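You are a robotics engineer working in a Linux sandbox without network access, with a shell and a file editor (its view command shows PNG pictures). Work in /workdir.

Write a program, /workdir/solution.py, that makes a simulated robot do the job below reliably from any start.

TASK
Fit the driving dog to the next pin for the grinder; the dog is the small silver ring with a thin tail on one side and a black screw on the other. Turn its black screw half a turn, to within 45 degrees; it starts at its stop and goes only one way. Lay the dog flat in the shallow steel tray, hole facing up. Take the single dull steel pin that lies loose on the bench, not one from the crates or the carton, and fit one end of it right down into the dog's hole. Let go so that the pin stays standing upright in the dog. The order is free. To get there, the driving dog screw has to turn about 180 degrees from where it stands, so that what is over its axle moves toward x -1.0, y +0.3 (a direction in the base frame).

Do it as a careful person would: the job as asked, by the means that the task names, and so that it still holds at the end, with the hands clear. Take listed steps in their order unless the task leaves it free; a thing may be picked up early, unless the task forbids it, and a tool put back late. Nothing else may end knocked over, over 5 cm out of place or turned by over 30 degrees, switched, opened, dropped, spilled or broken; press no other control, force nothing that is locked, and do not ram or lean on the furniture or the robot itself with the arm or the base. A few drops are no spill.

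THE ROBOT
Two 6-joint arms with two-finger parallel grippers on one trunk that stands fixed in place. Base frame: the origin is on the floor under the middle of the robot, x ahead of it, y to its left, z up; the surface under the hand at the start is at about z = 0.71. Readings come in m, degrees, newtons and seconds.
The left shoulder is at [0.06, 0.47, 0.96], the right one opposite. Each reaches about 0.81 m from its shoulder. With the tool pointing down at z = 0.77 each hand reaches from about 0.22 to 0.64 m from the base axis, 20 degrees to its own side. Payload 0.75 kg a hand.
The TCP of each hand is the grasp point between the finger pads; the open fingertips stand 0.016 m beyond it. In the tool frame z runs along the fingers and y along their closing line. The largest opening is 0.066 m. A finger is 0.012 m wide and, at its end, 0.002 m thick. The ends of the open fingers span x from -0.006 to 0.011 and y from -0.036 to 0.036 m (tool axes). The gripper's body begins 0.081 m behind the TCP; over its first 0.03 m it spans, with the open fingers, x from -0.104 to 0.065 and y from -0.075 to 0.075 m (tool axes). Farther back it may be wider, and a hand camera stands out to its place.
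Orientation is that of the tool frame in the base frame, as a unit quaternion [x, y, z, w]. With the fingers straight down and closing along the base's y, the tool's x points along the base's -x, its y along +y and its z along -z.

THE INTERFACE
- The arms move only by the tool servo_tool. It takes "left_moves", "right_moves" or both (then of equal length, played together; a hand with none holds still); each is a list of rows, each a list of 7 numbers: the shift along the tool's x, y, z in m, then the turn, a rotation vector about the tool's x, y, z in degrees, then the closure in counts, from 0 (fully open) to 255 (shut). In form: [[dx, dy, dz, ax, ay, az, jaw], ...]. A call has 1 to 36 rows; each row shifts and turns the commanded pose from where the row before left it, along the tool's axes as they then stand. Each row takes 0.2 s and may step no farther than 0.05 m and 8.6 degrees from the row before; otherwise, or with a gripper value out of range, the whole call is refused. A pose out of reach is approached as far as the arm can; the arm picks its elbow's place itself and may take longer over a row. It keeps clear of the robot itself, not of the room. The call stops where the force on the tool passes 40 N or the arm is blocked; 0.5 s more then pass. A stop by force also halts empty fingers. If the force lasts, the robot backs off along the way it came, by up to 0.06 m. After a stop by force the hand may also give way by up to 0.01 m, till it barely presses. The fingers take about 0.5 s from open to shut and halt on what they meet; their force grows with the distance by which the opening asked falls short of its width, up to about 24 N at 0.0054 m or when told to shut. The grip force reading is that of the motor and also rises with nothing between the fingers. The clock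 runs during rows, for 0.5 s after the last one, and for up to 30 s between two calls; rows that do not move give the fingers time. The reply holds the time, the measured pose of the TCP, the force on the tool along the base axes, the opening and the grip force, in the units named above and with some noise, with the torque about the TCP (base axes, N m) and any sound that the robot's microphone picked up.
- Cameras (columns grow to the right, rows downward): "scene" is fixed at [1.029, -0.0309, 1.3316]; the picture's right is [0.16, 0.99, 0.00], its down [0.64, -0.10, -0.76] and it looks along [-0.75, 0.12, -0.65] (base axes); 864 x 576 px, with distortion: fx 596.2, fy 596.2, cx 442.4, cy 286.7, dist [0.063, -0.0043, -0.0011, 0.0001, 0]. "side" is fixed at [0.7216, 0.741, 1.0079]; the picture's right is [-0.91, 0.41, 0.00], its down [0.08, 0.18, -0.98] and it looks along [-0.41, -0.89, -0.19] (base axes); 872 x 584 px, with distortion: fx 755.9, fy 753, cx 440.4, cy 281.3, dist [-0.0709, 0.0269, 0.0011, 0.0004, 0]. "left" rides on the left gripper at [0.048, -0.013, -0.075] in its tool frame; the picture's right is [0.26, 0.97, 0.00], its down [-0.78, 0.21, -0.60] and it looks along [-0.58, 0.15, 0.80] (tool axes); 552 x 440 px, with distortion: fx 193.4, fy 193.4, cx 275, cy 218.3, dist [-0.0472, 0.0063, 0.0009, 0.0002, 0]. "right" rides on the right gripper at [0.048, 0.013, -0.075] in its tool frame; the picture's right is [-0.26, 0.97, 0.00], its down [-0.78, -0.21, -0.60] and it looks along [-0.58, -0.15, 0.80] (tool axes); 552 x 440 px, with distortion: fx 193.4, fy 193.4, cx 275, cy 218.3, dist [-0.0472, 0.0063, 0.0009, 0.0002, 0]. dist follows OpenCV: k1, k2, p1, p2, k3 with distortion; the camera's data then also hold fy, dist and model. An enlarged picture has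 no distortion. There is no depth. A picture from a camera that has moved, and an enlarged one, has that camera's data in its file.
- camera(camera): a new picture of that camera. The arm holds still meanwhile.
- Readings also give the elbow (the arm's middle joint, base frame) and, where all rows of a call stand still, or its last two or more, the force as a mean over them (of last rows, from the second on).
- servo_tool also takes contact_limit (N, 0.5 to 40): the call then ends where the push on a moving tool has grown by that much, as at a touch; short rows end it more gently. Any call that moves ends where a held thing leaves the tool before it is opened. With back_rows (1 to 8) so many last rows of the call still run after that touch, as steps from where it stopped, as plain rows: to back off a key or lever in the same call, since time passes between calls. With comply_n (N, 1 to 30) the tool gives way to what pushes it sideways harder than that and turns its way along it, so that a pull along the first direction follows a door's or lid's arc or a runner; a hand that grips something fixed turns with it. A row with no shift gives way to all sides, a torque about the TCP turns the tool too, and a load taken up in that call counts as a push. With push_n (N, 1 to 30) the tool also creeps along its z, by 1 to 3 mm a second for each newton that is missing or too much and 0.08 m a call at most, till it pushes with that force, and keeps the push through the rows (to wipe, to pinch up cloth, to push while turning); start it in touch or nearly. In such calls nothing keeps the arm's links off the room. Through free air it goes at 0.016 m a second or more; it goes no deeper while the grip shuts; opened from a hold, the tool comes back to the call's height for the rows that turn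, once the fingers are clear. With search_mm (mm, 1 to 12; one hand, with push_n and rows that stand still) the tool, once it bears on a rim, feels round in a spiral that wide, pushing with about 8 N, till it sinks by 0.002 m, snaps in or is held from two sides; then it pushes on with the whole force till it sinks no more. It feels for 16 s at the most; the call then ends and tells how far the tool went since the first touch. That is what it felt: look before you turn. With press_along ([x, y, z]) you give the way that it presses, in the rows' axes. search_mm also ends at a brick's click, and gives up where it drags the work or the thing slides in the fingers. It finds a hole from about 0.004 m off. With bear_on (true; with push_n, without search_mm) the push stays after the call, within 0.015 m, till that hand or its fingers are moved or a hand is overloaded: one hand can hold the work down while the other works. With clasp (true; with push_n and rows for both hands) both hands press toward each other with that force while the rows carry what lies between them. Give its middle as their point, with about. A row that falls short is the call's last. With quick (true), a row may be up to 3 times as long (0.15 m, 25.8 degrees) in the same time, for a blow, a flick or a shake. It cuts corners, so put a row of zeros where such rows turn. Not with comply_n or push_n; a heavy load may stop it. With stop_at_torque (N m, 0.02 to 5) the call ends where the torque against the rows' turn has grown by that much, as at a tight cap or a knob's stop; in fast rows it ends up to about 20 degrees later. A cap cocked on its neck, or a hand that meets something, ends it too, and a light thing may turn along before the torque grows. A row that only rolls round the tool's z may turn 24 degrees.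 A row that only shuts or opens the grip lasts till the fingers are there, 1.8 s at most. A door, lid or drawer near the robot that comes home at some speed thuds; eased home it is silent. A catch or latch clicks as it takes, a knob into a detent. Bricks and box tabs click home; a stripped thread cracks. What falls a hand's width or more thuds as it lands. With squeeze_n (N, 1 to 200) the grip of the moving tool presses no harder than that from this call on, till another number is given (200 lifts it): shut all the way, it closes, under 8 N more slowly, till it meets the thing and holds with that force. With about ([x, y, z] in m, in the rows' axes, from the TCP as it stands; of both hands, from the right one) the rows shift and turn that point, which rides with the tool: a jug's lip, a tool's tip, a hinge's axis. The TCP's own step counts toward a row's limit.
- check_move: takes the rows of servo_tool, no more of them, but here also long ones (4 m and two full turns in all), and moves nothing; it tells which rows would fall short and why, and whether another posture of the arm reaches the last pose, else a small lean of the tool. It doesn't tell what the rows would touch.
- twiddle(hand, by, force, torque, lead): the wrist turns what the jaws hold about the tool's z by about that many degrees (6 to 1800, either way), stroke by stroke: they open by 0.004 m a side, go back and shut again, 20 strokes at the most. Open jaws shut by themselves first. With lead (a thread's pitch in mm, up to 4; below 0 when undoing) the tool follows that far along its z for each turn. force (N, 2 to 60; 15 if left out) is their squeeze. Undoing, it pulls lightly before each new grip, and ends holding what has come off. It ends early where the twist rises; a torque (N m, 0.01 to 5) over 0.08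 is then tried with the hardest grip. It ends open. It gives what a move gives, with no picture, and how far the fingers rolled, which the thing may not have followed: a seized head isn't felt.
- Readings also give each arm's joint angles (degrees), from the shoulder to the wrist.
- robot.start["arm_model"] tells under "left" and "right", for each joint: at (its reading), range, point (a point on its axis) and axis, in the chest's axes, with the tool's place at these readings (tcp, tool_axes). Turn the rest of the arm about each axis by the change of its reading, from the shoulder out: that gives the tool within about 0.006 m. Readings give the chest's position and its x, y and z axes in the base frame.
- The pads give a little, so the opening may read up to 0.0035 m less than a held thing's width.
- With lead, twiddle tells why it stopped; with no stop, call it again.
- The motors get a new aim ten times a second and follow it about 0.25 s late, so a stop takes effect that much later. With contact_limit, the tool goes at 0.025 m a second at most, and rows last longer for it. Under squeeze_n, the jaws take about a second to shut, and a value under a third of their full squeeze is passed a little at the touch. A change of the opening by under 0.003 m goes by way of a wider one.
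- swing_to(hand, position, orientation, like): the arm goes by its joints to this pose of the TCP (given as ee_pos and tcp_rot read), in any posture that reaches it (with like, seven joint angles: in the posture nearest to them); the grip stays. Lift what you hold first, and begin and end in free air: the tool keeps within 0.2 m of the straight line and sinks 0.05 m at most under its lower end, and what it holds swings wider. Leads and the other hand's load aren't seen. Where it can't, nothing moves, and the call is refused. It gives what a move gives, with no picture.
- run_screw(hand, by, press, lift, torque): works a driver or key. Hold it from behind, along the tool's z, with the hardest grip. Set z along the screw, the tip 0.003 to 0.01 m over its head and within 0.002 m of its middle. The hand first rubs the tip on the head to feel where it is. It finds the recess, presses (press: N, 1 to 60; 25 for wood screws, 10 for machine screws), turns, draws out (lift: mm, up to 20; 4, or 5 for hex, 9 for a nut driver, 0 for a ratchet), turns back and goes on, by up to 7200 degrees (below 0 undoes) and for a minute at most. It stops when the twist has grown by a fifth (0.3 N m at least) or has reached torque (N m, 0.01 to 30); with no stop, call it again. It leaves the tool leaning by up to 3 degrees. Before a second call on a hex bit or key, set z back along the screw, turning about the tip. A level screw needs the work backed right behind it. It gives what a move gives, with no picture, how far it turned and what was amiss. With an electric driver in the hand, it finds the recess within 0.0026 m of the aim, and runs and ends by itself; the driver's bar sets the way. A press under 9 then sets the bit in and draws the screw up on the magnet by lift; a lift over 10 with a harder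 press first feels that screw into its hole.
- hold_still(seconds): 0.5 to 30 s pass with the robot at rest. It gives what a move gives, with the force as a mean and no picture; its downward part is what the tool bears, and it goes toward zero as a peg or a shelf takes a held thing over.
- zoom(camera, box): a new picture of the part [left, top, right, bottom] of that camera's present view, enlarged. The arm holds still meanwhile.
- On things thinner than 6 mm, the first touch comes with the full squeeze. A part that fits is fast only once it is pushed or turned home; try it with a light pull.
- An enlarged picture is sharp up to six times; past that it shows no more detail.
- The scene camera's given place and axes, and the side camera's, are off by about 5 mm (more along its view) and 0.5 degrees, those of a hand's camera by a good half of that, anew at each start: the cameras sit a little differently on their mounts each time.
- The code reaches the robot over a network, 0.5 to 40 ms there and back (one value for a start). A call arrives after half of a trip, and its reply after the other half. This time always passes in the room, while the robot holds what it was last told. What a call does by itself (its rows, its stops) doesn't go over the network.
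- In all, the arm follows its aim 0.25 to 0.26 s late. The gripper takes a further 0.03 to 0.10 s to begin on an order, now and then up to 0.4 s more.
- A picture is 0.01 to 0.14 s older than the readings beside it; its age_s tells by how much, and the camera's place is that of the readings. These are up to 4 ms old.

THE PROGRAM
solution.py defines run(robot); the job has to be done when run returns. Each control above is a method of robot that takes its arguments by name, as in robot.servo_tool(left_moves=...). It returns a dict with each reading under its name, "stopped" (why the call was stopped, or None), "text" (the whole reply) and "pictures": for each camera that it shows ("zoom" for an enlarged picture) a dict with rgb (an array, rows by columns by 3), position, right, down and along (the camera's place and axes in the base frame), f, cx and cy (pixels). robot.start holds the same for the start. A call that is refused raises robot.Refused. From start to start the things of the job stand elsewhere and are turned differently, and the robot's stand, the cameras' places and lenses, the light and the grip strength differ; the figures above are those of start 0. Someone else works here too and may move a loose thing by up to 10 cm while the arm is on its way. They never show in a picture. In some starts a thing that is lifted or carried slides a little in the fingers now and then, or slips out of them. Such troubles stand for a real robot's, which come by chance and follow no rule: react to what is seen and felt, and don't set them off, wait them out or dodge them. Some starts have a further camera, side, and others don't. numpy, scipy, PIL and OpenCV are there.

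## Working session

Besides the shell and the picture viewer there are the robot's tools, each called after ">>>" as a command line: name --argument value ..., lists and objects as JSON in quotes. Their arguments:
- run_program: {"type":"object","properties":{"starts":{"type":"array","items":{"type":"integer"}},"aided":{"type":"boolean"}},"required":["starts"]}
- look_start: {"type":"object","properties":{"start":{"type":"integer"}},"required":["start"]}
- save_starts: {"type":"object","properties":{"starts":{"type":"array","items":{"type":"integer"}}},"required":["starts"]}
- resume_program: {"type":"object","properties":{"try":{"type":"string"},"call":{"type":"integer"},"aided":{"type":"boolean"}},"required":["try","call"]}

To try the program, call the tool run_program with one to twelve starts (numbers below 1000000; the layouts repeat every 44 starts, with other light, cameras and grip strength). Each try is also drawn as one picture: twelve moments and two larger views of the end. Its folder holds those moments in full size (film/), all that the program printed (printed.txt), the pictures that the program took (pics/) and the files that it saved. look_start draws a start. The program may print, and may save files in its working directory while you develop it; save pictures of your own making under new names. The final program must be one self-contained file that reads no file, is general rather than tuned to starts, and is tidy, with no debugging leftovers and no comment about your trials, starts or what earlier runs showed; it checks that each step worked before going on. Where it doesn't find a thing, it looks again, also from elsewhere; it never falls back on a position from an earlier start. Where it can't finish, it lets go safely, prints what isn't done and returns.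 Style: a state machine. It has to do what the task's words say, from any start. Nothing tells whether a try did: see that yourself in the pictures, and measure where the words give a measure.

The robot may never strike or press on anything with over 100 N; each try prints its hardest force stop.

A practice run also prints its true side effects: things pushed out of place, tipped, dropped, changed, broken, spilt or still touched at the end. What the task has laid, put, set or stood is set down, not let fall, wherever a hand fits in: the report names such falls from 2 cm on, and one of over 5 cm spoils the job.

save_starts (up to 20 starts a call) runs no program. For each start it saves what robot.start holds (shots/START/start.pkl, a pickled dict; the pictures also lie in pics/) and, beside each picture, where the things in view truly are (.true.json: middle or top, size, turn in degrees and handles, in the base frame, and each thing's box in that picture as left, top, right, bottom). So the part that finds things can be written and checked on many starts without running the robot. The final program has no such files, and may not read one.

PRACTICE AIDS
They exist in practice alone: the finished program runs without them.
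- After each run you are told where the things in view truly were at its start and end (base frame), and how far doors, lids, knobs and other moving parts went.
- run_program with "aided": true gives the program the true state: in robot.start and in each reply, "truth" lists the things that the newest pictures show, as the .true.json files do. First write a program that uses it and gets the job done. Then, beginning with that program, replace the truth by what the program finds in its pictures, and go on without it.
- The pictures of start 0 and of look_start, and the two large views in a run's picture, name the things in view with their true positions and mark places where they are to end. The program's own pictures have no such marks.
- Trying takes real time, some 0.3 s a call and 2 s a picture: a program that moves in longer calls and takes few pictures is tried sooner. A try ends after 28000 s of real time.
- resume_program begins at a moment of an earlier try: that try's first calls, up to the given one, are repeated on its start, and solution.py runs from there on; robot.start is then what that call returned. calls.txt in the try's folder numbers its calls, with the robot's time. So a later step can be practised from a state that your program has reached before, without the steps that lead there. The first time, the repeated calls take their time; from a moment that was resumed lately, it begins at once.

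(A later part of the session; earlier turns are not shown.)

```bash
cd /workdir; sed -n 1080,1365p solution.py
```

```text
}


def approach(T):
    """From the first look to the lift: the poses of a pick at T. A thing is put down by the same in reverse."""
    return np.stack([backed(T, 0.08), backed(T, 0.028), T, raised(T, LIFT)], -3)


def on_screw(roll, back=0.0):
    """The tool's pose on the screw's head, in the dog's frame."""
    return pose((0.0405 + back, 0, 0)) @ turn(-90 * EY) @ turn((180 + roll) * EZ) @ pose((-0.0028, 0, 0))


def upright(foot, bearing, lean=0, toward=0):
    """The pin standing on its +x end, for a hand that comes along a bearing. Its top may lean toward a heading."""
    return flat(*foot, toward) @ turn(lean * EY) @ flat(0, 0, PIN.HALF, bearing + 180 - toward) @ turn(90 * EY)


def cheapest(cost, joints):
    if cost.size and np.isfinite(cost.min()):
        index = np.unravel_index(cost.argmin(), cost.shape)
        return Choice(cost[index], index, joints[index])
    return None


def clearance(points, margins, solids):
    """For each set of points, how far beyond their margins they stay from the boxes."""
    planes = np.array([solid.planes for solid in solids], np.float32).swapaxes(0, 1)
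    sets = points.reshape(-1, *points.shape[-2:]).astype(np.float32)
    least = np.empty(len(sets))
    for first in range(0, len(sets), 200):
        part = sets[first:first + 200]
        distance = (planes[..., :3] @ part.reshape(-1, 3).T + planes[..., 3:]).max(axis=0).min(axis=0)
        least[first:first + 200] = (distance.reshape(part.shape[:2]) - margins).min(axis=1)
    return least.reshape(points.shape[:-2])


def nearness(room):
    return np.where(room > 0, 0.01 / (abs(room) + 0.005), np.inf)


class Planner:
    """Chooses among sampled grips, places and ways by reach and clearance. What can't be done costs infinitely."""

    BASE_PLATE = Solid.box((-0.3, STAND_FRONT), (-0.62, 0.62), (0.74, 0.84))
    SHIFT_COST = 8

    def __init__(self, arms, world):
        self.arms, self.world = list(arms.values()), world
        self.variety, self.dice = 0, np.random.default_rng(0)

    def obstacles(self, *without):
        return [self.BASE_PLATE] + self.world.bins + self.world.boxes(*without)

    def rate(self, arm, courses, opening, solids, headroom=-0.004, steady=14):
        """The cost of each run of poses, and its first joints. A wrist bent by less than steady moves roughly."""
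        joints = arm.chain.inverse(courses)
        room = arm.chain.room(joints).min(axis=-2)
        bend = abs(joints[..., 4]).min(axis=-2)
        smooth = abs(np.diff(joints, axis=-3)).max(axis=(-3, -1), initial=0) < 60
        first = joints[..., 0, :, :]
        both = 10 / np.maximum(room, 1) + (steady / np.maximum(bend, 1)) ** 2
        both += abs(first - arm.joints).sum(axis=-1) / 300 + self.variety * self.dice.random(both.shape)
        both[(room < 1.5) | (bend < 5) | ~smooth] = np.inf
        cost = both.min(axis=-1)
        reached = np.isfinite(cost)
        points, margins = arm.body(courses[reached].astype(np.float32), opening)
        grounded = (points[..., 2] - margins).min(axis=(-2, -1)) < self.world.bench + headroom
        cost[reached] += np.where(grounded, np.inf, nearness(clearance(points, margins, solids).min(axis=-1)))
        return cost, np.where((both[..., 0] <= both[..., 1])[..., None], first[..., 0, :], first[..., 1, :])

    def picking(self, arm, model, width, tools):
        return self.rate(arm, approach(tools), width + SPARE, self.obstacles(model))

    def placing(self, arm, model, width, tools):
        return self.rate(arm, approach(tools)[..., ::-1, :, :], width + SPARE, self.obstacles(model), -0.008)

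    def fetching(self, arm, model, grips):
        """Cost and joints of each grip on a thing where it lies."""
        cost, joints = self.picking(arm, model, grips.width, self.world.resting[model] @ grips.poses)
        return cost + grips.cost, joints

    def inserting(self, arm, holes, grasps, screw=None):
        """Cost and joints for each hole, way and grasp; and the ways, as the hand's bearing and the lean's heading."""
        lean, askew = (0, [0]) if screw is None else (LEAN, (-90, -45, -22, 0, 22, 45, 90))
        asides = np.array(list(product(range(-45, 46, 15), askew)))
        ways = asides + (heading(holes.mean(axis=0) - arm.chain.shoulder), screw or 0)
        stages = ((0.03, lean), (-0.006, lean), (-0.014, 0))
        pins = np.array([[upright(z * EZ, bearing, tilt, toward) for z, tilt in stages] for bearing, toward in ways])
        tools = pins[:, None] @ np.linalg.inv(grasps)[:, None]
        tools = np.array([pose(hole) for hole in holes])[:, None, None, None] @ tools
        courses = np.concatenate([tools, backed(tools[..., -1:, :, :], 0.05)], -3)
        cost, joints = self.rate(arm, courses, WORKING[PIN].width + SPARE, self.obstacles(PIN, DOG), steady=40)
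        return cost + (abs(asides[:, :1]) / 20 + (asides[:, 1:] / 22) ** 2), joints, ways

    def pin_grips(self, arm, holes, screw=None):
        """For each hole, what it costs to fit the pin with each of its working grips."""
        grasps = np.linalg.inv(WORKING[PIN].holds)
        kinds, which = np.unique(grasps[:, 0].round(2), axis=0, return_index=True, return_inverse=True)[1:]
        return self.inserting(arm, holes, grasps[kinds], screw)[0].min(axis=1)[:, which.ravel()]

    def berths(self):
        """Poses of the dog in the tray, with what the pin will then cost."""
        tray, grips = self.world.resting[TRAY], WORKING[PIN]
        level = TRAY.FLOOR + DOG.REST - TRAY.REST
        middles = corners(np.linspace(-0.07, 0.07, 9), np.linspace(-0.036, 0.036, 7), [level])
        onward = []
        for arm in self.arms:
            fetch = np.minimum(self.fetching(arm, PIN, grips)[0], self.SHIFT_COST + 3 + grips.cost)
            onward.append((self.pin_grips(arm, apply(tray, middles + DOG.REST * EZ)) + fetch).min(axis=1))
        local = np.array([[flat(*middle, yaw) for yaw in range(0, 360, 15)] for middle in middles])
        cost = nearness(TRAY.depth_inside(apply_each(local, DOG.core)).min(axis=-1) - 0.007)
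        cost += (np.min(onward, axis=0) + nearness(TRAY.depth_inside(middles) - DOG.RING))[:, None]
        usable = np.isfinite(cost)
        return tray @ local[usable], cost[usable] - cost.min()

    def onward(self, model):
        """For each arm and working grip, the cost of the step that the thing is taken for."""
        if model is PIN:
            return [self.pin_grips(arm, self.world.hole[None], self.world.screw)[0] for arm in self.arms]
        (poses, cost), grips = self.berths(), WORKING[DOG]
        laying = [self.placing(arm, DOG, grips.width, poses[:, None] @ grips.holds)[0] for arm in self.arms]
        return (laying + cost[:, None]).min(axis=1, initial=np.inf)

    def spots(self, model, onward):
        """Free poses on the bench, with what it costs to go on from each."""
        grips = WORKING[model]
        grid = corners(np.arange(0.24, 0.62, 0.035), np.arange(-0.35, 0.36, 0.035), [self.world.bench + model.REST])
        poses = np.array([flat(*place, yaw) for place in grid[self.world.beyond_known(grid) < 0.03]
                          for yaw in range(0, 360, 20)])
        cores = apply_each(poses, model.core)
        cost = nearness(clearance(cores, 0.015, self.obstacles(model)))
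        cost += 100 * np.maximum(self.world.beyond_known(apply_each(poses, 0.6 * model.core)).max(axis=-1), 0)
        poses, cost = poses[cost < 6], cost[cost < 6]
        tools = poses[:, None] @ grips.poses
        after = [(self.picking(arm, model, grips.width, tools)[0] + grips.cost + steps).min(axis=1)
                 for arm, steps in zip(self.arms, onward)]
        nearer = [30 + 50 * np.linalg.norm(poses[:, :3, 3] - arm.chain.shoulder, axis=1) for arm in self.arms]
        return poses, cost + np.min(after + nearer, axis=0)

    def pick(self, model):
        """The best way to take a thing: for the next step if that is handy, else to shift it first."""
        grips, onward, picks = WORKING[model], self.onward(model), []
        for arm, steps in zip(self.arms, onward):
            cost, joints = self.fetching(arm, model, grips)
            if best := cheapest(cost + steps, joints):
                picks.append(Pick(best.cost, arm, model, grips.poses[best.index], grips.width, True, best.joints))
        if all(pick.cost > 2 * self.SHIFT_COST for pick in picks):
            poses, after = self.spots(model, onward)
            for arm, grips in product(self.arms, [grips] + SHIFTING[model]):
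                cost, joints = self.fetching(arm, model, grips)
                for k in np.argsort(cost)[:min(12, np.isfinite(cost).sum())]:
                    rest = self.placing(arm, model, grips.width, poses @ grips.holds[k])[0] + after
                    total = cost[k] + self.SHIFT_COST + rest.min(initial=np.inf)
                    picks.append(Pick(total, arm, model, grips.poses[k], grips.width, False, joints[k]))
        return min((pick for pick in picks if np.isfinite(pick.cost)), key=lambda pick: pick.cost, default=None)

    def put(self, arm, poses, cost):
        """The best of some poses to put a load down at, and the joints above it."""
        handling, joints = self.placing(arm, arm.load, arm.opening, poses @ inv(arm.grasp))
        best = cheapest(handling + cost, joints)
        return best and (poses[best.index], best.joints)

    def turning(self, arm, dogs, degrees):
        """Cost and joints of turning the screw for each pose of the dog and each first roll; and those rolls."""
        rolls = np.arange(-130, -49, 20)
        local = np.array([[on_screw(roll + 90, 0.06), on_screw(roll + 45, 0.02)]
                          + [on_screw(roll + s * degrees) for s in np.linspace(0, 1, 5)] for roll in rolls])
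        cost, joints = self.rate(arm, dogs[:, None, None] @ local, 0.035, self.obstacles(), 0.003)
        return cost + abs(rolls + 90) / 60, joints, rolls

    def meeting(self, holder, degrees):
        """The holder's joints that offer the screw to the other hand, low over the bench."""
        toward = np.sign(holder.partner.chain.shoulder[1])
        places = corners(np.arange(0.3, 0.55, 0.06), np.arange(-0.21, 0.22, 0.07), (0.05, 0.07, 0.11))
        attitudes = np.array([turn(toward * yaw * EZ) @ turn(-pitch * EY)
                              for yaw, pitch in product(range(50, 131, 20), (15, 25, 35))])
        dogs = np.vstack([raised(pose(place), self.world.bench) @ attitudes for place in places])
        cost, joints = self.rate(holder, dogs[:, None] @ inv(holder.grasp), holder.opening, self.obstacles())
        cost += nearness(clearance(apply_each(dogs, DOG.core), 0.012, self.obstacles()))
        cost += 30 * dogs[:, 2, 3] + 30 * np.maximum(self.world.beyond_known(dogs[:, :3, 3]) + 0.015, 0)
        beneath = dogs[:, None, :3, 3] * (1, 1, 0) + self.world.bench * EZ
        cost += 0.03 / np.maximum(clearance(beneath, 0, self.obstacles()), 0.015)
        held = np.isfinite(cost)
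        cost[held] += self.turning(holder.partner, dogs[held], degrees)[0].min(axis=1)
        return cheapest(cost, joints)

    def viewpoint(self, arm, target, elevation):
        """Joints from which a hand's camera looks down on a point, from its own side."""
        rows = np.array(list(product(range(-30, 31, 15), (-8, 0, 8), (5, 18, 30), np.arange(0.22, 0.56, 0.04))))
        bearing = heading(target - arm.chain.shoulder)
        tools = np.array([backed(flat(*target, bearing + aside) @ turn((90 + elevation + steeper) * EY), distance)
                          @ turn(squint * EY) @ pose(-arm.mount[:3, 3]) for aside, steeper, squint, distance in rows])
        keep_off = [Solid.box((-0.06, 0.06), (-0.06, 0.06), (0, 0.2)).moved(flat(*target, bearing)),
                    Solid.box((0, 1), (-0.02, 0.02), (-0.02, 0.02)).moved(
                        pose(target + 0.03 * EZ) @ swing(EX, self.world.scene[:3, 3] - target))]
        cost, joints = self.rate(arm, tools[:, None], WIDEST, self.obstacles() + arm.partner.boxes() + keep_off, 0.06)
        cost += 5 * sum(box.hides(target, (tools @ arm.mount)[:, :3, 3]) for box in arm.partner.boxes())
        return cheapest(cost + abs(rows) @ (0.02, 0.03, 0, 5), joints)

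    @staticmethod
    def ways(arm, goal):
        """Runs of joint stations to a goal: first those that lead the tool straightest, last those that rise first."""
        phase = np.linspace(0, np.pi, int(abs(goal - arm.joints).max() / 6) + 8)
        for haste in (1, 1.4):
            shares = np.clip((1 - haste * np.cos(phase)) / 2, 0, 1)
            plain = arm.joints + np.outer(shares, goal - arm.joints)
            swung = np.array([arm.chain.forward(q)[:3, 3] for q in plain])
            straight = swung[0] + np.outer(shares, swung[-1] - swung[0])
            detours = [slack * (swung - straight) + height * np.outer(np.sin(phase), EZ)
                       for slack, height in product((0, 0.5, 1), (0, 0.025, 0.05, 0.09, 0.15, 0.25))]
            for detour in sorted(detours, key=lambda detour: np.linalg.norm(detour, axis=1).max()):
                yield np.array([arm.chain.carry(place, q) for place, q in zip(straight + detour, plain)])

    def route(self, arm, goal):
        """The first way to a goal that keeps well clear of everything, or failing that, just clear."""
        solids = self.obstacles() + arm.partner.boxes()
        for ample in (0.02, 0.003):
            for stations in self.ways(arm, goal):
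                checked = np.insert(stations, range(1, len(stations)), (stations[1:] + stations[:-1]) / 2, axis=0)
                points, margins = arm.body(np.array([arm.chain.forward(q) for q in checked]), arm.opening, laden=True)
                rooms = (clearance(points, margins, solids), (points[..., 2] - margins).min(axis=1) - self.world.bench,
                         arm.chain.room(checked) / 100)
                if all(room.min() > min(ample, room[0], room[-1]) - 0.003 for room in rooms):
                    return stations[1:]
        raise Setback(f"no clear way for the {arm.side} arm")


# --------------------------------------------------------------------------- the job

State = Enum("State", "PREPARE SURVEY CHOOSE REACH GRIP SET_ASIDE OFFER_SCREW TURN_SCREW LAY_DOG AIM_PIN LINE_UP "
                      "ENTER SEAT RELEASE INSPECT RETAKE FINISH RECOVER GIVE_UP DONE")


class Job:
    """The state machine. Each state is the method of its name and returns the next state."""

    HALF_TURN = 180
    PARK = np.array([10., 5, 85, 0, 85, 0])
    MOST_SETBACKS, MOST_VISITS = 7, 50

    def __init__(self, robot):
        self.arms = {side: Arm(robot, side) for side in ("left", "right")}
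        self.arms["left"].partner, self.arms["right"].partner = self.arms["right"], self.arms["left"]
        self.world = World(self.arms, View.of(robot.start["pictures"]["scene"]))
        self.eyes = Eyes(robot, self.arms, self.world)
        self.planner = Planner(self.arms, self.world)
        self.troubles = (Setback, robot.Refused, LookupError, ValueError)
        self.state = State.PREPARE
        self.turned, self.set_down, self.releases, self.pin_stands = 0.0, set(), [], False
        self.pick = self.bearing = self.mouth = None

    def run(self):
        visits, setbacks = Counter(), Counter()
        while (state := self.state) is not State.DONE:
            visits[state] += 1
            if visits[state] > self.MOST_VISITS or max(setbacks.values(), default=0) > self.MOST_SETBACKS:
                state = State.GIVE_UP
            try:
                self.state = getattr(self, state.name.lower())()
            except self.troubles as trouble:
                print(f"{state.name}: {trouble}")
                setbacks[state] += 1
                self.planner.variety = 2 * (setbacks[state] - 1)
                self.state = State.RECOVER

    # What is known

    @property
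    def holder(self):
        return next((arm for arm in self.arms.values() if arm.load), None)

    @property
    def screw_turned(self):
        return self.turned > self.HALF_TURN - 15

    @property
    def dog_laid(self):
        dog = self.world.resting.get(DOG)
        return DOG in self.set_down and dog is not None and self.world.in_tray(apply(dog, DOG.core), 0.004)

    @property
    def pin_released(self):
        return PIN in self.world.resting and angle(self.world.resting[PIN][:3, 0], -EZ) < 45

    @property
```

>>> run_program --starts '[200,201,202,203,204,205,206,207,208,209,210,211]'

```text
start 200: the program ran to its end; ended at 378 s after 156 calls; force stops 0; side effects: none; picture: runs/059_start200/film.png
truly, at the start (base frame, m): driving dog screw middle [0.372, -0.05, 0.717], turned to 0.0 degrees (shut 0.0, open 450.0); driving dog middle [0.407, -0.079, 0.717], turned 140.0 degrees; steel tray top [0.593, -0.062, 0.713], turned -150.0 degrees; unground steel pin middle [0.393, -0.271, 0.716], turned 77.0 degrees; driving dog bore top [0.394, -0.068, 0.71], turned 120.0 degrees; steel tray middle [0.593, -0.062, 0.722], turned -150.0 degrees; tool drawer middle [0.465, -0.3, 0.607], slid to 0.0 (shut 0.0, open 0.3); supplies drawer middle [0.465, 0.2, 0.607], slid to 0.0 (shut 0.0, open 0.3)
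truly, at the end (base frame, m): driving dog screw middle [0.591, -0.041, 0.721], turned to 180.8 degrees (shut 0.0, open 450.0); driving dog middle [0.573, -0.082, 0.721], turned 66.0 degrees; steel tray top [0.593, -0.062, 0.713], turned -150.0 degrees; unground steel pin middle [0.58, -0.068, 0.789], turned 158.0 degrees; driving dog bore top [0.58, -0.067, 0.714], turned 46.0 degrees; grey pin crate middle [0.718, 0.539, 0.858], turned 97.0 degrees; lower grey crate middle [0.718, 0.539, 0.761], turned 97.0 degrees; red reject bin middle [0.68, -0.59, 0.772], turned -90.0 degrees
truly, parts that move: driving dog screw turns from 0 (shut) to 450 (open) degrees: 0 at the start, 0 to 180.8 on the way, 180.8 at the end; tool drawer slides from 0 (shut) to 300 (open) mm: 0 at the start, 0 to 0 on the way, 0 at the end; supplies drawer slides from 0 (shut) to 300 (open) mm: 0 at the start, 0 to 0 on the way, 0 at the end; screw tip slides from 0 (shut) to 1 (open) mm: 0.5 at the start, 0.5 to 0.5 on the way, 0.5 at the end; comparator plunger slides from 0 (shut) to 5 (open) mm: -0 at the start, -0 to -0 on the way, -0 at the end; comparator arm turns from 0 (shut) to 100 (open) degrees: 100 at the start, 100 to 100 on the way, 100 at the end
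OFFER_SCREW: the dog has left the right hand
RECOVER: the right arm was stopped: stopped (right hand): the held thing left the tool; the commanded pose is now the measured one
TURN_SCREW: the free hand can't reach the screw
Done: the screw is turned by 180 degrees and the pin stands in the dog, in the tray.

start 201: the program ran to its end; ended at 291 s after 123 calls; force stops 0; side effects: none; picture: runs/059_start201/film.png
truly, at the start (base frame, m): driving dog screw middle [0.517, -0.006, 0.717], turned to 0.0 degrees (shut 0.0, open 450.0); driving dog middle [0.53, -0.049, 0.717], turned 107.0 degrees; steel tray top [0.586, -0.27, 0.713], turned -180.0 degrees; unground steel pin middle [0.369, -0.192, 0.716], turned -8.0 degrees; driving dog bore top [0.525, -0.033, 0.71], turned 87.0 degrees; steel tray middle [0.586, -0.27, 0.722], turned -180.0 degrees; tool drawer middle [0.47, -0.188, 0.607], slid to 0.0 (shut 0.0, open 0.3); red reject bin middle [0.417, -0.545, 0.772], turned -135.0 degrees; index card middle [0.658, -0.46, 0.711], turned -135.0 degrees
truly, at the end (base frame, m): driving dog screw middle [0.535, -0.23, 0.721], turned to 179.7 degrees (shut 0.0, open 450.0); driving dog middle [0.533, -0.275, 0.721], turned 87.0 degrees; steel tray top [0.586, -0.27, 0.713], turned -180.0 degrees; unground steel pin middle [0.534, -0.258, 0.789], turned -127.0 degrees; driving dog bore top [0.534, -0.258, 0.714], turned 67.0 degrees; red reject bin middle [0.417, -0.545, 0.772], turned -135.0 degrees; steel tray middle [0.586, -0.27, 0.722], turned -180.0 degrees; index card middle [0.658, -0.46, 0.711], turned -135.0 degrees; ink pad middle [0.601, -0.629, 0.718], turned 135.0 degrees; rubber stamp middle [0.764, -0.368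, 0.749], turned 45.0 degrees
truly, parts that move: driving dog screw turns from 0 (shut) to 450 (open) degrees: 0 at the start, 0 to 179.7 on the way, 179.7 at the end; tool drawer slides from 0 (shut) to 300 (open) mm: 0 at the start, 0 to 0 on the way, 0 at the end; supplies drawer slides from 0 (shut) to 300 (open) mm: 0 at the start, 0 to 0 on the way, 0 at the end; screw tip slides from 0 (shut) to 1 (open) mm: 0.5 at the start, 0.5 to 0.5 on the way, 0.5 at the end
Done: the screw is turned by 180 degrees and the pin stands in the dog, in the tray.

start 202: the program ran to its end; ended at 326 s after 136 calls; force stops 0; side effects: none; picture: runs/059_start202/film.png
truly, at the start (base frame, m): driving dog screw middle [0.428, 0.051, 0.717], turned to 0.0 degrees (shut 0.0, open 450.0); driving dog middle [0.403, 0.013, 0.717], turned 57.0 degrees; steel tray top [0.577, -0.013, 0.713], turned 164.0 degrees; unground steel pin middle [0.332, -0.22, 0.716], turned 99.0 degrees; driving dog bore top [0.412, 0.027, 0.71], turned 37.0 degrees; steel tray middle [0.577, -0.013, 0.722], turned 164.0 degrees; tool drawer middle [0.465, -0.15, 0.607], slid to 0.0 (shut 0.0, open 0.3); supplies drawer middle [0.465, 0.35, 0.607], slid to 0.0 (shut 0.0, open 0.3)
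truly, at the end (base frame, m): driving dog screw middle [0.565, 0.015, 0.721], turned to 181.0 degrees (shut 0.0, open 450.0); driving dog middle [0.529, -0.011, 0.721], turned 36.0 degrees; steel tray top [0.577, -0.013, 0.713], turned 164.0 degrees; unground steel pin middle [0.542, -0.002, 0.789], turned 178.0 degrees; driving dog bore top [0.542, -0.002, 0.714], turned 16.0 degrees; red reject bin middle [0.68, -0.44, 0.772], turned -90.0 degrees; grey pin crate middle [0.718, 0.689, 0.858], turned 97.0 degrees
truly, parts that move: driving dog screw turns from 0 (shut) to 450 (open) degrees: 0 at the start, 0 to 181 on the way, 181 at the end; tool drawer slides from 0 (shut) to 300 (open) mm: 0 at the start, 0 to 0 on the way, 0 at the end; supplies drawer slides from 0 (shut) to 300 (open) mm: 0 at the start, 0 to 0 on the way, 0 at the end; screw tip slides from 0 (shut) to 1 (open) mm: 0.5 at the start, 0.5 to 0.5 on the way, 0.5 at the end; comparator plunger slides from 0 (shut) to 5 (open) mm: -0 at the start, -0 to -0 on the way, -0 at the end; comparator arm turns from 0 (shut) to 100 (open) degrees: 100 at the start, 100 to 100 on the way, 100 at the end; comparator needle turns from -140 (shut) to 140 (open) degrees: -135 at the start, -135 to -135 on the way, -135 at the end
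TURN_SCREW: the free hand can't reach the screw
Done: the screw is turned by 180 degrees and the pin stands in the dog, in the tray.

start 203: the program ran to its end; ended at 350 s after 147 calls; force stops 0; side effects: none; picture: runs/059_start203/film.png
truly, at the start (base frame, m): driving dog screw middle [0.349, -0.146, 0.717], turned to 0.0 degrees (shut 0.0, open 450.0); driving dog middle [0.305, -0.136, 0.717], turned -13.0 degrees; steel tray top [0.557, -0.15, 0.713], turned -179.0 degrees; unground steel pin middle [0.411, -0.233, 0.716], turned 104.0 degrees; driving dog bore top [0.321, -0.14, 0.71], turned -33.0 degrees; steel tray middle [0.557, -0.15, 0.722], turned -179.0 degrees; tool drawer middle [0.465, -0.2, 0.607], slid to 0.0 (shut 0.0, open 0.3)
truly, at the end (base frame, m): driving dog screw middle [0.569, -0.151, 0.721], turned to 180.7 degrees (shut 0.0, open 450.0); driving dog middle [0.525, -0.147, 0.721], turned -5.0 degrees; steel tray top [0.557, -0.15, 0.713], turned -179.0 degrees; unground steel pin middle [0.541, -0.148, 0.789], turned 80.0 degrees; driving dog bore top [0.541, -0.148, 0.714], turned -25.0 degrees; red reject bin middle [0.68, -0.49, 0.772], turned -90.0 degrees; grey pin crate middle [0.718, 0.639, 0.858], turned 97.0 degrees; ground steel pin middle [0.723, 0.647, 0.832], turned 7.0 degrees; ground steel pin middle [0.721, 0.659, 0.832], turned 7.0 degrees; steel tray middle [0.557, -0.15, 0.722], turned -179.0 degrees; ground steel pin middle [0.718, 0.671, 0.832], turned -173.0 degrees; ground steel pin middle [0.718, 0.684, 0.832], turned -173.0 degrees; ground steel pin middle [0.714, 0.695, 0.832], turned -173.0 degrees
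truly, parts that move: driving dog screw turns from 0 (shut) to 450 (open) degrees: 0 at the start, 0 to 180.7 on the way, 180.7 at the end; tool drawer slides from 0 (shut) to 300 (open) mm: 0 at the start, 0 to 0 on the way, 0 at the end; supplies drawer slides from 0 (shut) to 300 (open) mm: 0 at the start, 0 to 0 on the way, 0 at the end; screw tip slides from 0 (shut) to 1 (open) mm: 0.5 at the start, 0.5 to 0.5 on the way, 0.5 at the end; comparator plunger slides from 0 (shut) to 5 (open) mm: -0 at the start, -0 to -0 on the way, -0 at the end
Done: the screw is turned by 180 degrees and the pin stands in the dog, in the tray.

start 204: the program ran to its end; ended at 288 s after 119 calls; force stops 0; side effects: none; picture: runs/059_start204/film.png
truly, at the start (base frame, m): driving dog screw middle [0.358, 0.059, 0.717], turned to 0.0 degrees (shut 0.0, open 450.0); driving dog middle [0.369, 0.015, 0.717], turned 104.0 degrees; steel tray top [0.549, -0.011, 0.713], turned -112.0 degrees; unground steel pin middle [0.328, -0.134, 0.716], turned 39.0 degrees; driving dog bore top [0.365, 0.031, 0.71], turned 84.0 degrees; steel tray middle [0.549, -0.011, 0.722], turned -112.0 degrees; tool drawer middle [0.365, -0.1, 0.607], slid to 0.0 (shut 0.0, open 0.3); index card middle [0.69, -0.16, 0.711], turned -90.0 degrees; red reject bin middle [0.58, -0.39, 0.772], turned -90.0 degrees; rubber stamp middle [0.7, -0.02, 0.749], turned 90.0 degrees; comparator plunger middle [0.811, 0.18, 0.879], slid to -0.0 (shut 0.0, open 0.005)
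truly, at the end (base frame, m): driving dog screw middle [0.53, 0.008, 0.721], turned to 180.4 degrees (shut 0.0, open 450.0); driving dog middle [0.512, -0.034, 0.721], turned 67.0 degrees; steel tray top [0.549, -0.011, 0.713], turned -112.0 degrees; unground steel pin middle [0.519, -0.019, 0.789], turned -124.0 degrees; driving dog bore top [0.519, -0.018, 0.714], turned 47.0 degrees; red reject bin middle [0.58, -0.39, 0.772], turned -90.0 degrees; grey pin crate middle [0.618, 0.739, 0.858], turned 97.0 degrees
truly, parts that move: driving dog screw turns from 0 (shut) to 450 (open) degrees: 0 at the start, 0 to 180.4 on the way, 180.4 at the end; tool drawer slides from 0 (shut) to 300 (open) mm: 0 at the start, 0 to 0 on the way, 0 at the end; comparator plunger slides from 0 (shut) to 5 (open) mm: -0 at the start, -0 to -0 on the way, -0 at the end; screw tip slides from 0 (shut) to 1 (open) mm: 0.5 at the start, 0.5 to 0.5 on the way, 0.5 at the end; comparator arm turns from 0 (shut) to 100 (open) degrees: 100 at the start, 100 to 100 on the way, 100 at the end; comparator needle turns from -140 (shut) to 140 (open) degrees: -135 at the start, -135 to -135 on the way, -135 at the end
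Done: the screw is turned by 180 degrees and the pin stands in the dog, in the tray.

start 205: the program ran to its end; ended at 335 s after 137 calls; force stops 0; side effects: none; picture: runs/059_start205/film.png
truly, at the start (base frame, m): driving dog screw middle [0.304, 0.037, 0.717], turned to 0.0 degrees (shut 0.0, open 450.0); driving dog middle [0.26, 0.031, 0.717], turned 7.0 degrees; steel tray top [0.486, -0.046, 0.713], turned 145.0 degrees; unground steel pin middle [0.338, -0.168, 0.716], turned -84.0 degrees; driving dog bore top [0.276, 0.033, 0.71], turned -13.0 degrees; steel tray middle [0.486, -0.046, 0.722], turned 145.0 degrees; tool drawer middle [0.415, -0.15, 0.607], slid to 0.0 (shut 0.0, open 0.3); rubber stamp middle [0.75, -0.07, 0.749], turned 90.0 degrees; index card middle [0.74, -0.21, 0.711], turned -90.0 degrees; red reject bin middle [0.63, -0.44, 0.772], turned -90.0 degrees
truly, at the end (base frame, m): driving dog screw middle [0.489, -0.067, 0.721], turned to 181.0 degrees (shut 0.0, open 450.0); driving dog middle [0.457, -0.035, 0.721], turned -46.0 degrees; steel tray top [0.486, -0.046, 0.713], turned 145.0 degrees; unground steel pin middle [0.469, -0.046, 0.789], turned -170.0 degrees; driving dog bore top [0.469, -0.047, 0.714], turned -66.0 degrees; red reject bin middle [0.63, -0.44, 0.772], turned -90.0 degrees; grey pin crate middle [0.668, 0.689, 0.858], turned 97.0 degrees
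truly, parts that move: driving dog screw turns from 0 (shut) to 450 (open) degrees: 0 at the start, 0 to 181.2 on the way, 181 at the end; tool drawer slides from 0 (shut) to 300 (open) mm: 0 at the start, 0 to 0 on the way, 0 at the end; supplies drawer slides from 0 (shut) to 300 (open) mm: 0 at the start, 0 to 0 on the way, 0 at the end; screw tip slides from 0 (shut) to 1 (open) mm: 0.5 at the start, 0.5 to 0.5 on the way, 0.5 at the end
GRIP: the dog doesn't show where it was
Done: the screw is turned by 180 degrees and the pin stands in the dog, in the tray.

start 206: the program ran to its end; ended at 455 s after 193 calls; force stops 0; side effects: none; picture: runs/059_start206/film.png
truly, at the start (base frame, m): driving dog screw middle [0.373, 0.045, 0.717], turned to 0.0 degrees (shut 0.0, open 450.0); driving dog middle [0.417, 0.055, 0.717], turned -167.0 degrees; steel tray top [0.648, 0.069, 0.713], turned 122.0 degrees; unground steel pin middle [0.497, -0.155, 0.716], turned 7.0 degrees; driving dog bore top [0.401, 0.051, 0.71], turned 173.0 degrees; tool drawer middle [0.565, -0.1, 0.607], slid to 0.0 (shut 0.0, open 0.3); steel tray middle [0.648, 0.069, 0.722], turned 122.0 degrees
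truly, at the end (base frame, m): driving dog screw middle [0.638, 0.056, 0.721], turned to 180.7 degrees (shut 0.0, open 450.0); driving dog middle [0.618, 0.096, 0.721], turned -64.0 degrees; steel tray top [0.648, 0.069, 0.713], turned 122.0 degrees; unground steel pin middle [0.626, 0.082, 0.789], turned 133.0 degrees; driving dog bore top [0.626, 0.081, 0.714], turned -84.0 degrees; red reject bin middle [0.78, -0.39, 0.772], turned -90.0 degrees
truly, parts that move: driving dog screw turns from 0 (shut) to 450 (open) degrees: 0 at the start, 0 to 180.7 on the way, 180.7 at the end; tool drawer slides from 0 (shut) to 300 (open) mm: 0 at the start, 0 to 0 on the way, 0 at the end; supplies drawer slides from 0 (shut) to 300 (open) mm: 0 at the start, 0 to 0 on the way, 0 at the end; screw tip slides from 0 (shut) to 1 (open) mm: 0.5 at the start, 0.5 to 0.5 on the way, 0.5 at the end; comparator plunger slides from 0 (shut) to 5 (open) mm: -0 at the start, -0 to -0 on the way, -0 at the end
GRIP: the dog doesn't show where it was
Done: the screw is turned by 180 degrees and the pin stands in the dog, in the tray.

start 207: the program ran to its end; ended at 331 s after 140 calls; force stops 0; side effects: none; picture: runs/059_start207/film.png
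truly, at the start (base frame, m): driving dog screw middle [0.44, 0.037, 0.717], turned to 0.0 degrees (shut 0.0, open 450.0); driving dog middle [0.439, 0.082, 0.717], turned -88.0 degrees; steel tray top [0.548, -0.116, 0.713], turned 137.0 degrees; unground steel pin middle [0.354, -0.111, 0.716], turned 77.0 degrees; driving dog bore top [0.439, 0.065, 0.71], turned -108.0 degrees; steel tray middle [0.548, -0.116, 0.722], turned 137.0 degrees; tool drawer middle [0.465, -0.15, 0.607], slid to 0.0 (shut 0.0, open 0.3); supplies drawer middle [0.465, 0.35, 0.607], slid to 0.0 (shut 0.0, open 0.3); red reject bin middle [0.68, -0.44, 0.772], turned -90.0 degrees
truly, at the end (base frame, m): driving dog screw middle [0.559, -0.096, 0.721], turned to 180.5 degrees (shut 0.0, open 450.0); driving dog middle [0.525, -0.067, 0.721], turned -41.0 degrees; steel tray top [0.548, -0.116, 0.713], turned 137.0 degrees; unground steel pin middle [0.537, -0.078, 0.789], turned 121.0 degrees; driving dog bore top [0.537, -0.078, 0.714], turned -61.0 degrees; red reject bin middle [0.68, -0.44, 0.772], turned -90.0 degrees; grey pin crate middle [0.718, 0.689, 0.858], turned 97.0 degrees; supplies drawer middle [0.465, 0.35, 0.607], slid to 0.0 (shut 0.0, open 0.3)
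truly, parts that move: driving dog screw turns from 0 (shut) to 450 (open) degrees: 0 at the start, 0 to 180.5 on the way, 180.5 at the end; tool drawer slides from 0 (shut) to 300 (open) mm: 0 at the start, 0 to 0 on the way, 0 at the end; supplies drawer slides from 0 (shut) to 300 (open) mm: 0 at the start, 0 to 0 on the way, 0 at the end; screw tip slides from 0 (shut) to 1 (open) mm: 0.5 at the start, 0.5 to 0.5 on the way, 0.5 at the end
Done: the screw is turned by 180 degrees and the pin stands in the dog, in the tray.

start 208: the program ran to its end; ended at 376 s after 159 calls; force stops 0; side effects: none; picture: runs/059_start208/film.png
truly, at the start (base frame, m): driving dog screw middle [0.415, 0.096, 0.717], turned to 0.0 degrees (shut 0.0, open 450.0); driving dog middle [0.455, 0.074, 0.717], turned 152.0 degrees; steel tray top [0.632, 0.137, 0.713], turned 36.0 degrees; unground steel pin middle [0.355, -0.096, 0.716], turned -97.0 degrees; driving dog bore top [0.44, 0.082, 0.71], turned 132.0 degrees; steel tray middle [0.632, 0.137, 0.722], turned 36.0 degrees; supplies drawer middle [0.465, 0.5, 0.607], slid to 0.0 (shut 0.0, open 0.3); red reject bin middle [0.68, -0.29, 0.772], turned -90.0 degrees; index card middle [0.79, -0.06, 0.711], turned -90.0 degrees
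truly, at the end (base frame, m): driving dog screw middle [0.647, 0.127, 0.721], turned to 179.5 degrees (shut 0.0, open 450.0); driving dog middle [0.602, 0.124, 0.721], turned 4.0 degrees; steel tray top [0.632, 0.137, 0.713], turned 36.0 degrees; unground steel pin middle [0.618, 0.125, 0.789], turned -46.0 degrees; driving dog bore top [0.619, 0.125, 0.714], turned -16.0 degrees; red reject bin middle [0.68, -0.29, 0.772], turned -90.0 degrees
truly, parts that move: driving dog screw turns from 0 (shut) to 450 (open) degrees: 0 at the start, 0 to 179.5 on the way, 179.5 at the end; supplies drawer slides from 0 (shut) to 300 (open) mm: 0 at the start, 0 to 0 on the way, 0 at the end; screw tip slides from 0 (shut) to 1 (open) mm: 0.5 at the start, 0.5 to 0.5 on the way, 0.5 at the end; comparator arm turns from 0 (shut) to 100 (open) degrees: 100 at the start, 100 to 100 on the way, 100 at the end
LAY_DOG: the right arm did not arrive
Done: the screw is turned by 180 degrees and the pin stands in the dog, in the tray.

start 209: the program ran to its end; ended at 357 s after 153 calls; force stops 0; side effects: none; picture: runs/059_start209/film.png
truly, at the start (base frame, m): driving dog screw middle [0.448, 0.054, 0.717], turned to 0.0 degrees (shut 0.0, open 450.0); driving dog middle [0.453, 0.098, 0.717], turned -96.0 degrees; steel tray top [0.576, 0.331, 0.713], turned -45.0 degrees; unground steel pin middle [0.458, -0.047, 0.716], turned 30.0 degrees; driving dog bore top [0.451, 0.082, 0.71], turned -116.0 degrees; steel tray middle [0.576, 0.331, 0.722], turned -45.0 degrees; comparator plunger middle [0.658, 0.559, 0.879], slid to -0.0 (shut 0.0, open 0.005); rubber stamp middle [0.721, 0.339, 0.749], turned 135.0 degrees; comparator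 arm middle [0.7, 0.601, 0.867], turned to 100.0 degrees (shut 0.0, open 100.0); tool drawer middle [0.541, 0.046, 0.607], slid to 0.0 (shut 0.0, open 0.3)
truly, at the end (base frame, m): driving dog screw middle [0.594, 0.308, 0.721], turned to 180.4 degrees (shut 0.0, open 450.0); driving dog middle [0.565, 0.343, 0.721], turned -51.0 degrees; steel tray top [0.576, 0.331, 0.713], turned -45.0 degrees; unground steel pin middle [0.576, 0.33, 0.789], turned -13.0 degrees; driving dog bore top [0.576, 0.33, 0.714], turned -71.0 degrees; comparator plunger middle [0.658, 0.559, 0.879], slid to -0.0 (shut 0.0, open 0.005); steel tray middle [0.576, 0.331, 0.722], turned -45.0 degrees; comparator arm middle [0.7, 0.601, 0.867], turned to 100.0 degrees (shut 0.0, open 100.0); rubber stamp middle [0.721, 0.339, 0.749], turned 135.0 degrees
truly, parts that move: driving dog screw turns from 0 (shut) to 450 (open) degrees: 0 at the start, 0 to 180.4 on the way, 180.4 at the end; comparator plunger slides from 0 (shut) to 5 (open) mm: -0 at the start, -0 to -0 on the way, -0 at the end; comparator arm turns from 0 (shut) to 100 (open) degrees: 100 at the start, 100 to 100 on the way, 100 at the end; tool drawer slides from 0 (shut) to 300 (open) mm: 0 at the start, 0 to 0 on the way, 0 at the end; screw tip slides from 0 (shut) to 1 (open) mm: 0.5 at the start, 0.5 to 0.5 on the way, 0.5 at the end; degreaser spray bottle trigger turns from 0 (shut) to 20 (open) degrees: -0 at the start, -0 to -0 on the way, -0 at the end
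Done: the screw is turned by 180 degrees and the pin stands in the dog, in the tray.

start 210: the program ran to its end; ended at 331 s after 139 calls; force stops 0; side effects: none; picture: runs/059_start210/film.png
truly, at the start (base frame, m): driving dog screw middle [0.366, -0.01, 0.717], turned to 0.0 degrees (shut 0.0, open 450.0); driving dog middle [0.393, -0.046, 0.717], turned 127.0 degrees; steel tray top [0.619, -0.092, 0.713], turned -88.0 degrees; unground steel pin middle [0.345, -0.134, 0.716], turned 158.0 degrees; driving dog bore top [0.383, -0.033, 0.71], turned 107.0 degrees; tool drawer middle [0.415, -0.15, 0.607], slid to 0.0 (shut 0.0, open 0.3); steel tray middle [0.619, -0.092, 0.722], turned -88.0 degrees
truly, at the end (base frame, m): driving dog screw middle [0.634, -0.082, 0.721], turned to 180.2 degrees (shut 0.0, open 450.0); driving dog middle [0.612, -0.121, 0.721], turned 61.0 degrees; steel tray top [0.619, -0.092, 0.713], turned -88.0 degrees; unground steel pin middle [0.62, -0.107, 0.789], turned 95.0 degrees; driving dog bore top [0.62, -0.106, 0.714], turned 41.0 degrees; red reject bin middle [0.63, -0.44, 0.772], turned -90.0 degrees; grey pin crate middle [0.668, 0.689, 0.858], turned 97.0 degrees
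truly, parts that move: driving dog screw turns from 0 (shut) to 450 (open) degrees: 0 at the start, 0 to 180.2 on the way, 180.2 at the end; tool drawer slides from 0 (shut) to 300 (open) mm: 0 at the start, 0 to 0 on the way, 0 at the end; supplies drawer slides from 0 (shut) to 300 (open) mm: 0 at the start, 0 to 0 on the way, 0 at the end; screw tip slides from 0 (shut) to 1 (open) mm: 0.5 at the start, 0.5 to 0.5 on the way, 0.5 at the end; comparator plunger slides from 0 (shut) to 5 (open) mm: -0 at the start, -0 to -0 on the way, -0 at the end; comparator arm turns from 0 (shut) to 100 (open) degrees: 100 at the start, 100 to 100 on the way, 100 at the end; comparator needle turns from -140 (shut) to 140 (open) degrees: -135 at the start, -135 to -135 on the way, -135 at the end; degreaser spray bottle trigger turns from 0 (shut) to 20 (open) degrees: -0 at the start, -0 to -0 on the way, -0 at the end
GRIP: the dog has left the right hand
RECOVER: the right arm was stopped: stopped (right hand): the held thing left the tool; the commanded pose is now the measured one
Done: the screw is turned by 180 degrees and the pin stands in the dog, in the tray.

start 211: the program ran to its end; ended at 285 s after 118 calls; force stops 0; side effects: none; picture: runs/059_start211/film.png
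truly, at the start (base frame, m): driving dog screw middle [0.268, -0.019, 0.717], turned to 0.0 degrees (shut 0.0, open 450.0); driving dog middle [0.27, -0.063, 0.717], turned 93.0 degrees; steel tray top [0.577, -0.047, 0.713], turned -9.0 degrees; unground steel pin middle [0.29, -0.257, 0.716], turned -170.0 degrees; driving dog bore top [0.269, -0.047, 0.71], turned 73.0 degrees; steel tray middle [0.577, -0.047, 0.722], turned -9.0 degrees; tool drawer middle [0.415, -0.2, 0.607], slid to 0.0 (shut 0.0, open 0.3); red reject bin middle [0.63, -0.49, 0.772], turned -90.0 degrees; supplies drawer middle [0.415, 0.3, 0.607], slid to 0.0 (shut 0.0, open 0.3); index card middle [0.74, -0.26, 0.711], turned -90.0 degrees; rubber stamp middle [0.75, -0.12, 0.749], turned 90.0 degrees
truly, at the end (base frame, m): driving dog screw middle [0.585, -0.052, 0.721], turned to 180.4 degrees (shut 0.0, open 450.0); driving dog middle [0.541, -0.054, 0.721], turned 2.0 degrees; steel tray top [0.577, -0.047, 0.713], turned -9.0 degrees; unground steel pin middle [0.557, -0.053, 0.789], turned 52.0 degrees; driving dog bore top [0.557, -0.053, 0.714], turned -18.0 degrees; red reject bin middle [0.63, -0.49, 0.772], turned -90.0 degrees; grey pin crate middle [0.668, 0.639, 0.858], turned 97.0 degrees; lower grey crate middle [0.668, 0.639, 0.761], turned 97.0 degrees
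truly, parts that move: driving dog screw turns from 0 (shut) to 450 (open) degrees: 0 at the start, 0 to 180.4 on the way, 180.4 at the end; tool drawer slides from 0 (shut) to 300 (open) mm: 0 at the start, 0 to 0 on the way, 0 at the end; supplies drawer slides from 0 (shut) to 300 (open) mm: 0 at the start, 0 to 0 on the way, 0 at the end; comparator plunger slides from 0 (shut) to 5 (open) mm: -0 at the start, -0 to -0 on the way, -0 at the end; comparator arm turns from 0 (shut) to 100 (open) degrees: 100 at the start, 100 to 100 on the way, 100 at the end; screw tip slides from 0 (shut) to 1 (open) mm: 0.5 at the start, 0.5 to 0.5 on the way, 0.5 at the end
Done: the screw is turned by 180 degrees and the pin stands in the dog, in the tray.
```

```bash
cd /workdir; ls runs/059_start208; cat runs/059_start208/printed.txt; cut -c1-220 runs/059_start208/calls.txt | sed -n 1,110p
```

```text
calls.txt
film
film.png
pics
printed.txt
solution.py
LAY_DOG: the right arm did not arrive
Done: the screw is turned by 180 degrees and the pin stands in the dog, in the tray.
1 0.1 s zoom
2 1.0 s zoom
3 1.9 s camera
4 8.0 s zoom
5 12.1 s zoom
6 20.1 s zoom
7 21.8 s zoom
8 23.1 s zoom
9 25.5 s swing_to
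10 30.9 s servo_tool
11 31.6 s swing_to
12 36.0 s servo_tool
13 36.0 s zoom
14 39.3 s servo_tool
15 41.7 s servo_tool
16 43.1 s servo_tool
17 43.2 s zoom
18 46.6 s servo_tool
19 48.0 s servo_tool
20 49.3 s servo_tool
21 51.5 s servo_tool
22 51.5 s zoom
23 54.4 s swing_to
24 62.2 s servo_tool
25 63.7 s servo_tool
26 63.8 s zoom
27 67.3 s servo_tool
28 67.3 s zoom
29 70.4 s servo_tool
30 71.8 s servo_tool
31 74.7 s servo_tool
32 76.3 s servo_tool
33 76.3 s zoom
34 78.9 s swing_to
35 86.7 s servo_tool
36 89.7 s servo_tool
37 89.7 s zoom
38 92.9 s servo_tool
39 95.3 s servo_tool
40 95.3 s zoom
41 98.4 s servo_tool
42 99.7 s servo_tool
43 101.1 s servo_tool
44 103.2 s servo_tool
45 103.3 s zoom
46 105.1 s swing_to
47 109.1 s servo_tool
48 109.1 s zoom
49 110.9 s swing_to
50 118.7 s servo_tool
51 119.7 s servo_tool
52 119.7 s zoom
53 124.6 s servo_tool
54 126.0 s servo_tool
55 127.1 s servo_tool
56 127.2 s zoom
57 136.3 s servo_tool
58 139.1 s servo_tool
59 140.4 s servo_tool
60 140.5 s zoom
61 143.2 s servo_tool
62 145.1 s servo_tool
63 146.3 s servo_tool
64 146.3 s zoom
65 148.7 s servo_tool
66 150.0 s servo_tool
67 151.4 s servo_tool
68 152.7 s servo_tool
69 154.1 s servo_tool
70 157.6 s servo_tool
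71 161.2 s servo_tool
72 164.8 s servo_tool
73 168.6 s servo_tool
74 169.9 s servo_tool
75 172.3 s servo_tool
76 173.6 s servo_tool
77 174.4 s swing_to
78 177.4 s servo_tool
79 178.4 s swing_to
80 183.8 s servo_tool
81 183.8 s zoom
82 185.6 s swing_to
83 193.4 s servo_tool
84 194.4 s servo_tool
85 194.4 s zoom
86 197.5 s servo_tool
87 197.5 s zoom
88 200.4 s servo_tool
89 201.8 s servo_tool
90 203.1 s servo_tool
91 204.5 s servo_tool
92 204.5 s zoom
93 207.4 s servo_tool
94 208.7 s servo_tool
95 211.5 s servo_tool
96 213.1 s servo_tool
97 213.1 s zoom
98 215.3 s swing_to
99 222.1 s servo_tool
100 222.2 s zoom
101 225.1 s servo_tool
102 227.5 s servo_tool
103 228.9 s servo_tool
104 230.2 s servo_tool
105 231.7 s servo_tool
106 231.7 s zoom
107 234.8 s servo_tool
108 236.2 s servo_tool
109 238.5 s servo_tool
110 238.6 s zoom
```

View /workdir/runs/059_start208/film.png

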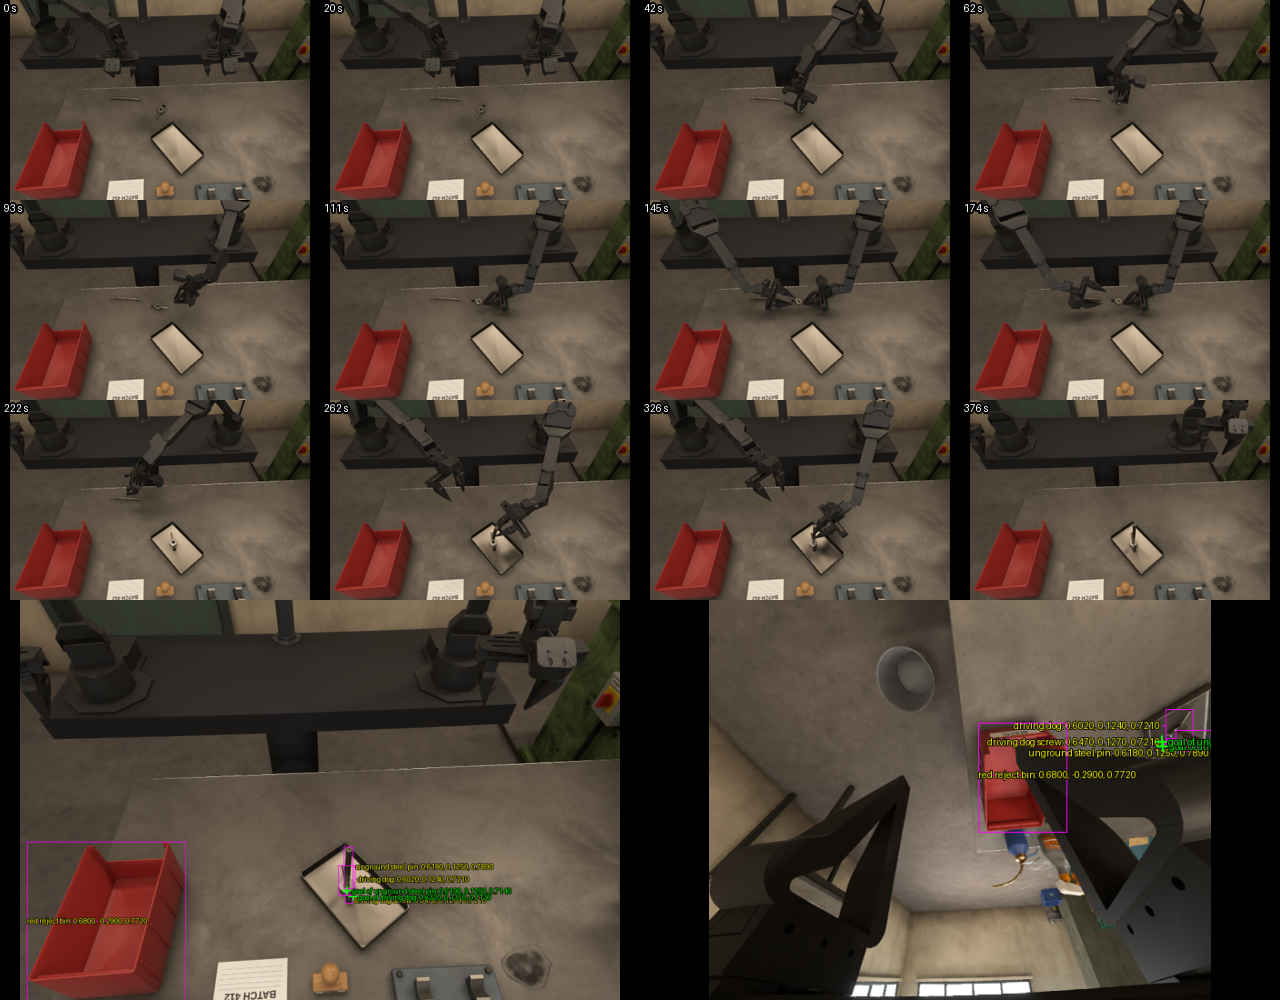

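```bash
cd /workdir; cmp solution.py final_v3.py && echo same; cat > solution.py <<'E'
def run(robot):
    s = robot.start
    for k in ("time", "right_joint angles", "left_joint angles", "right_ee_pos", "stopped", "text"):
        print(k, s.get(k))
E
```

```text
same
```

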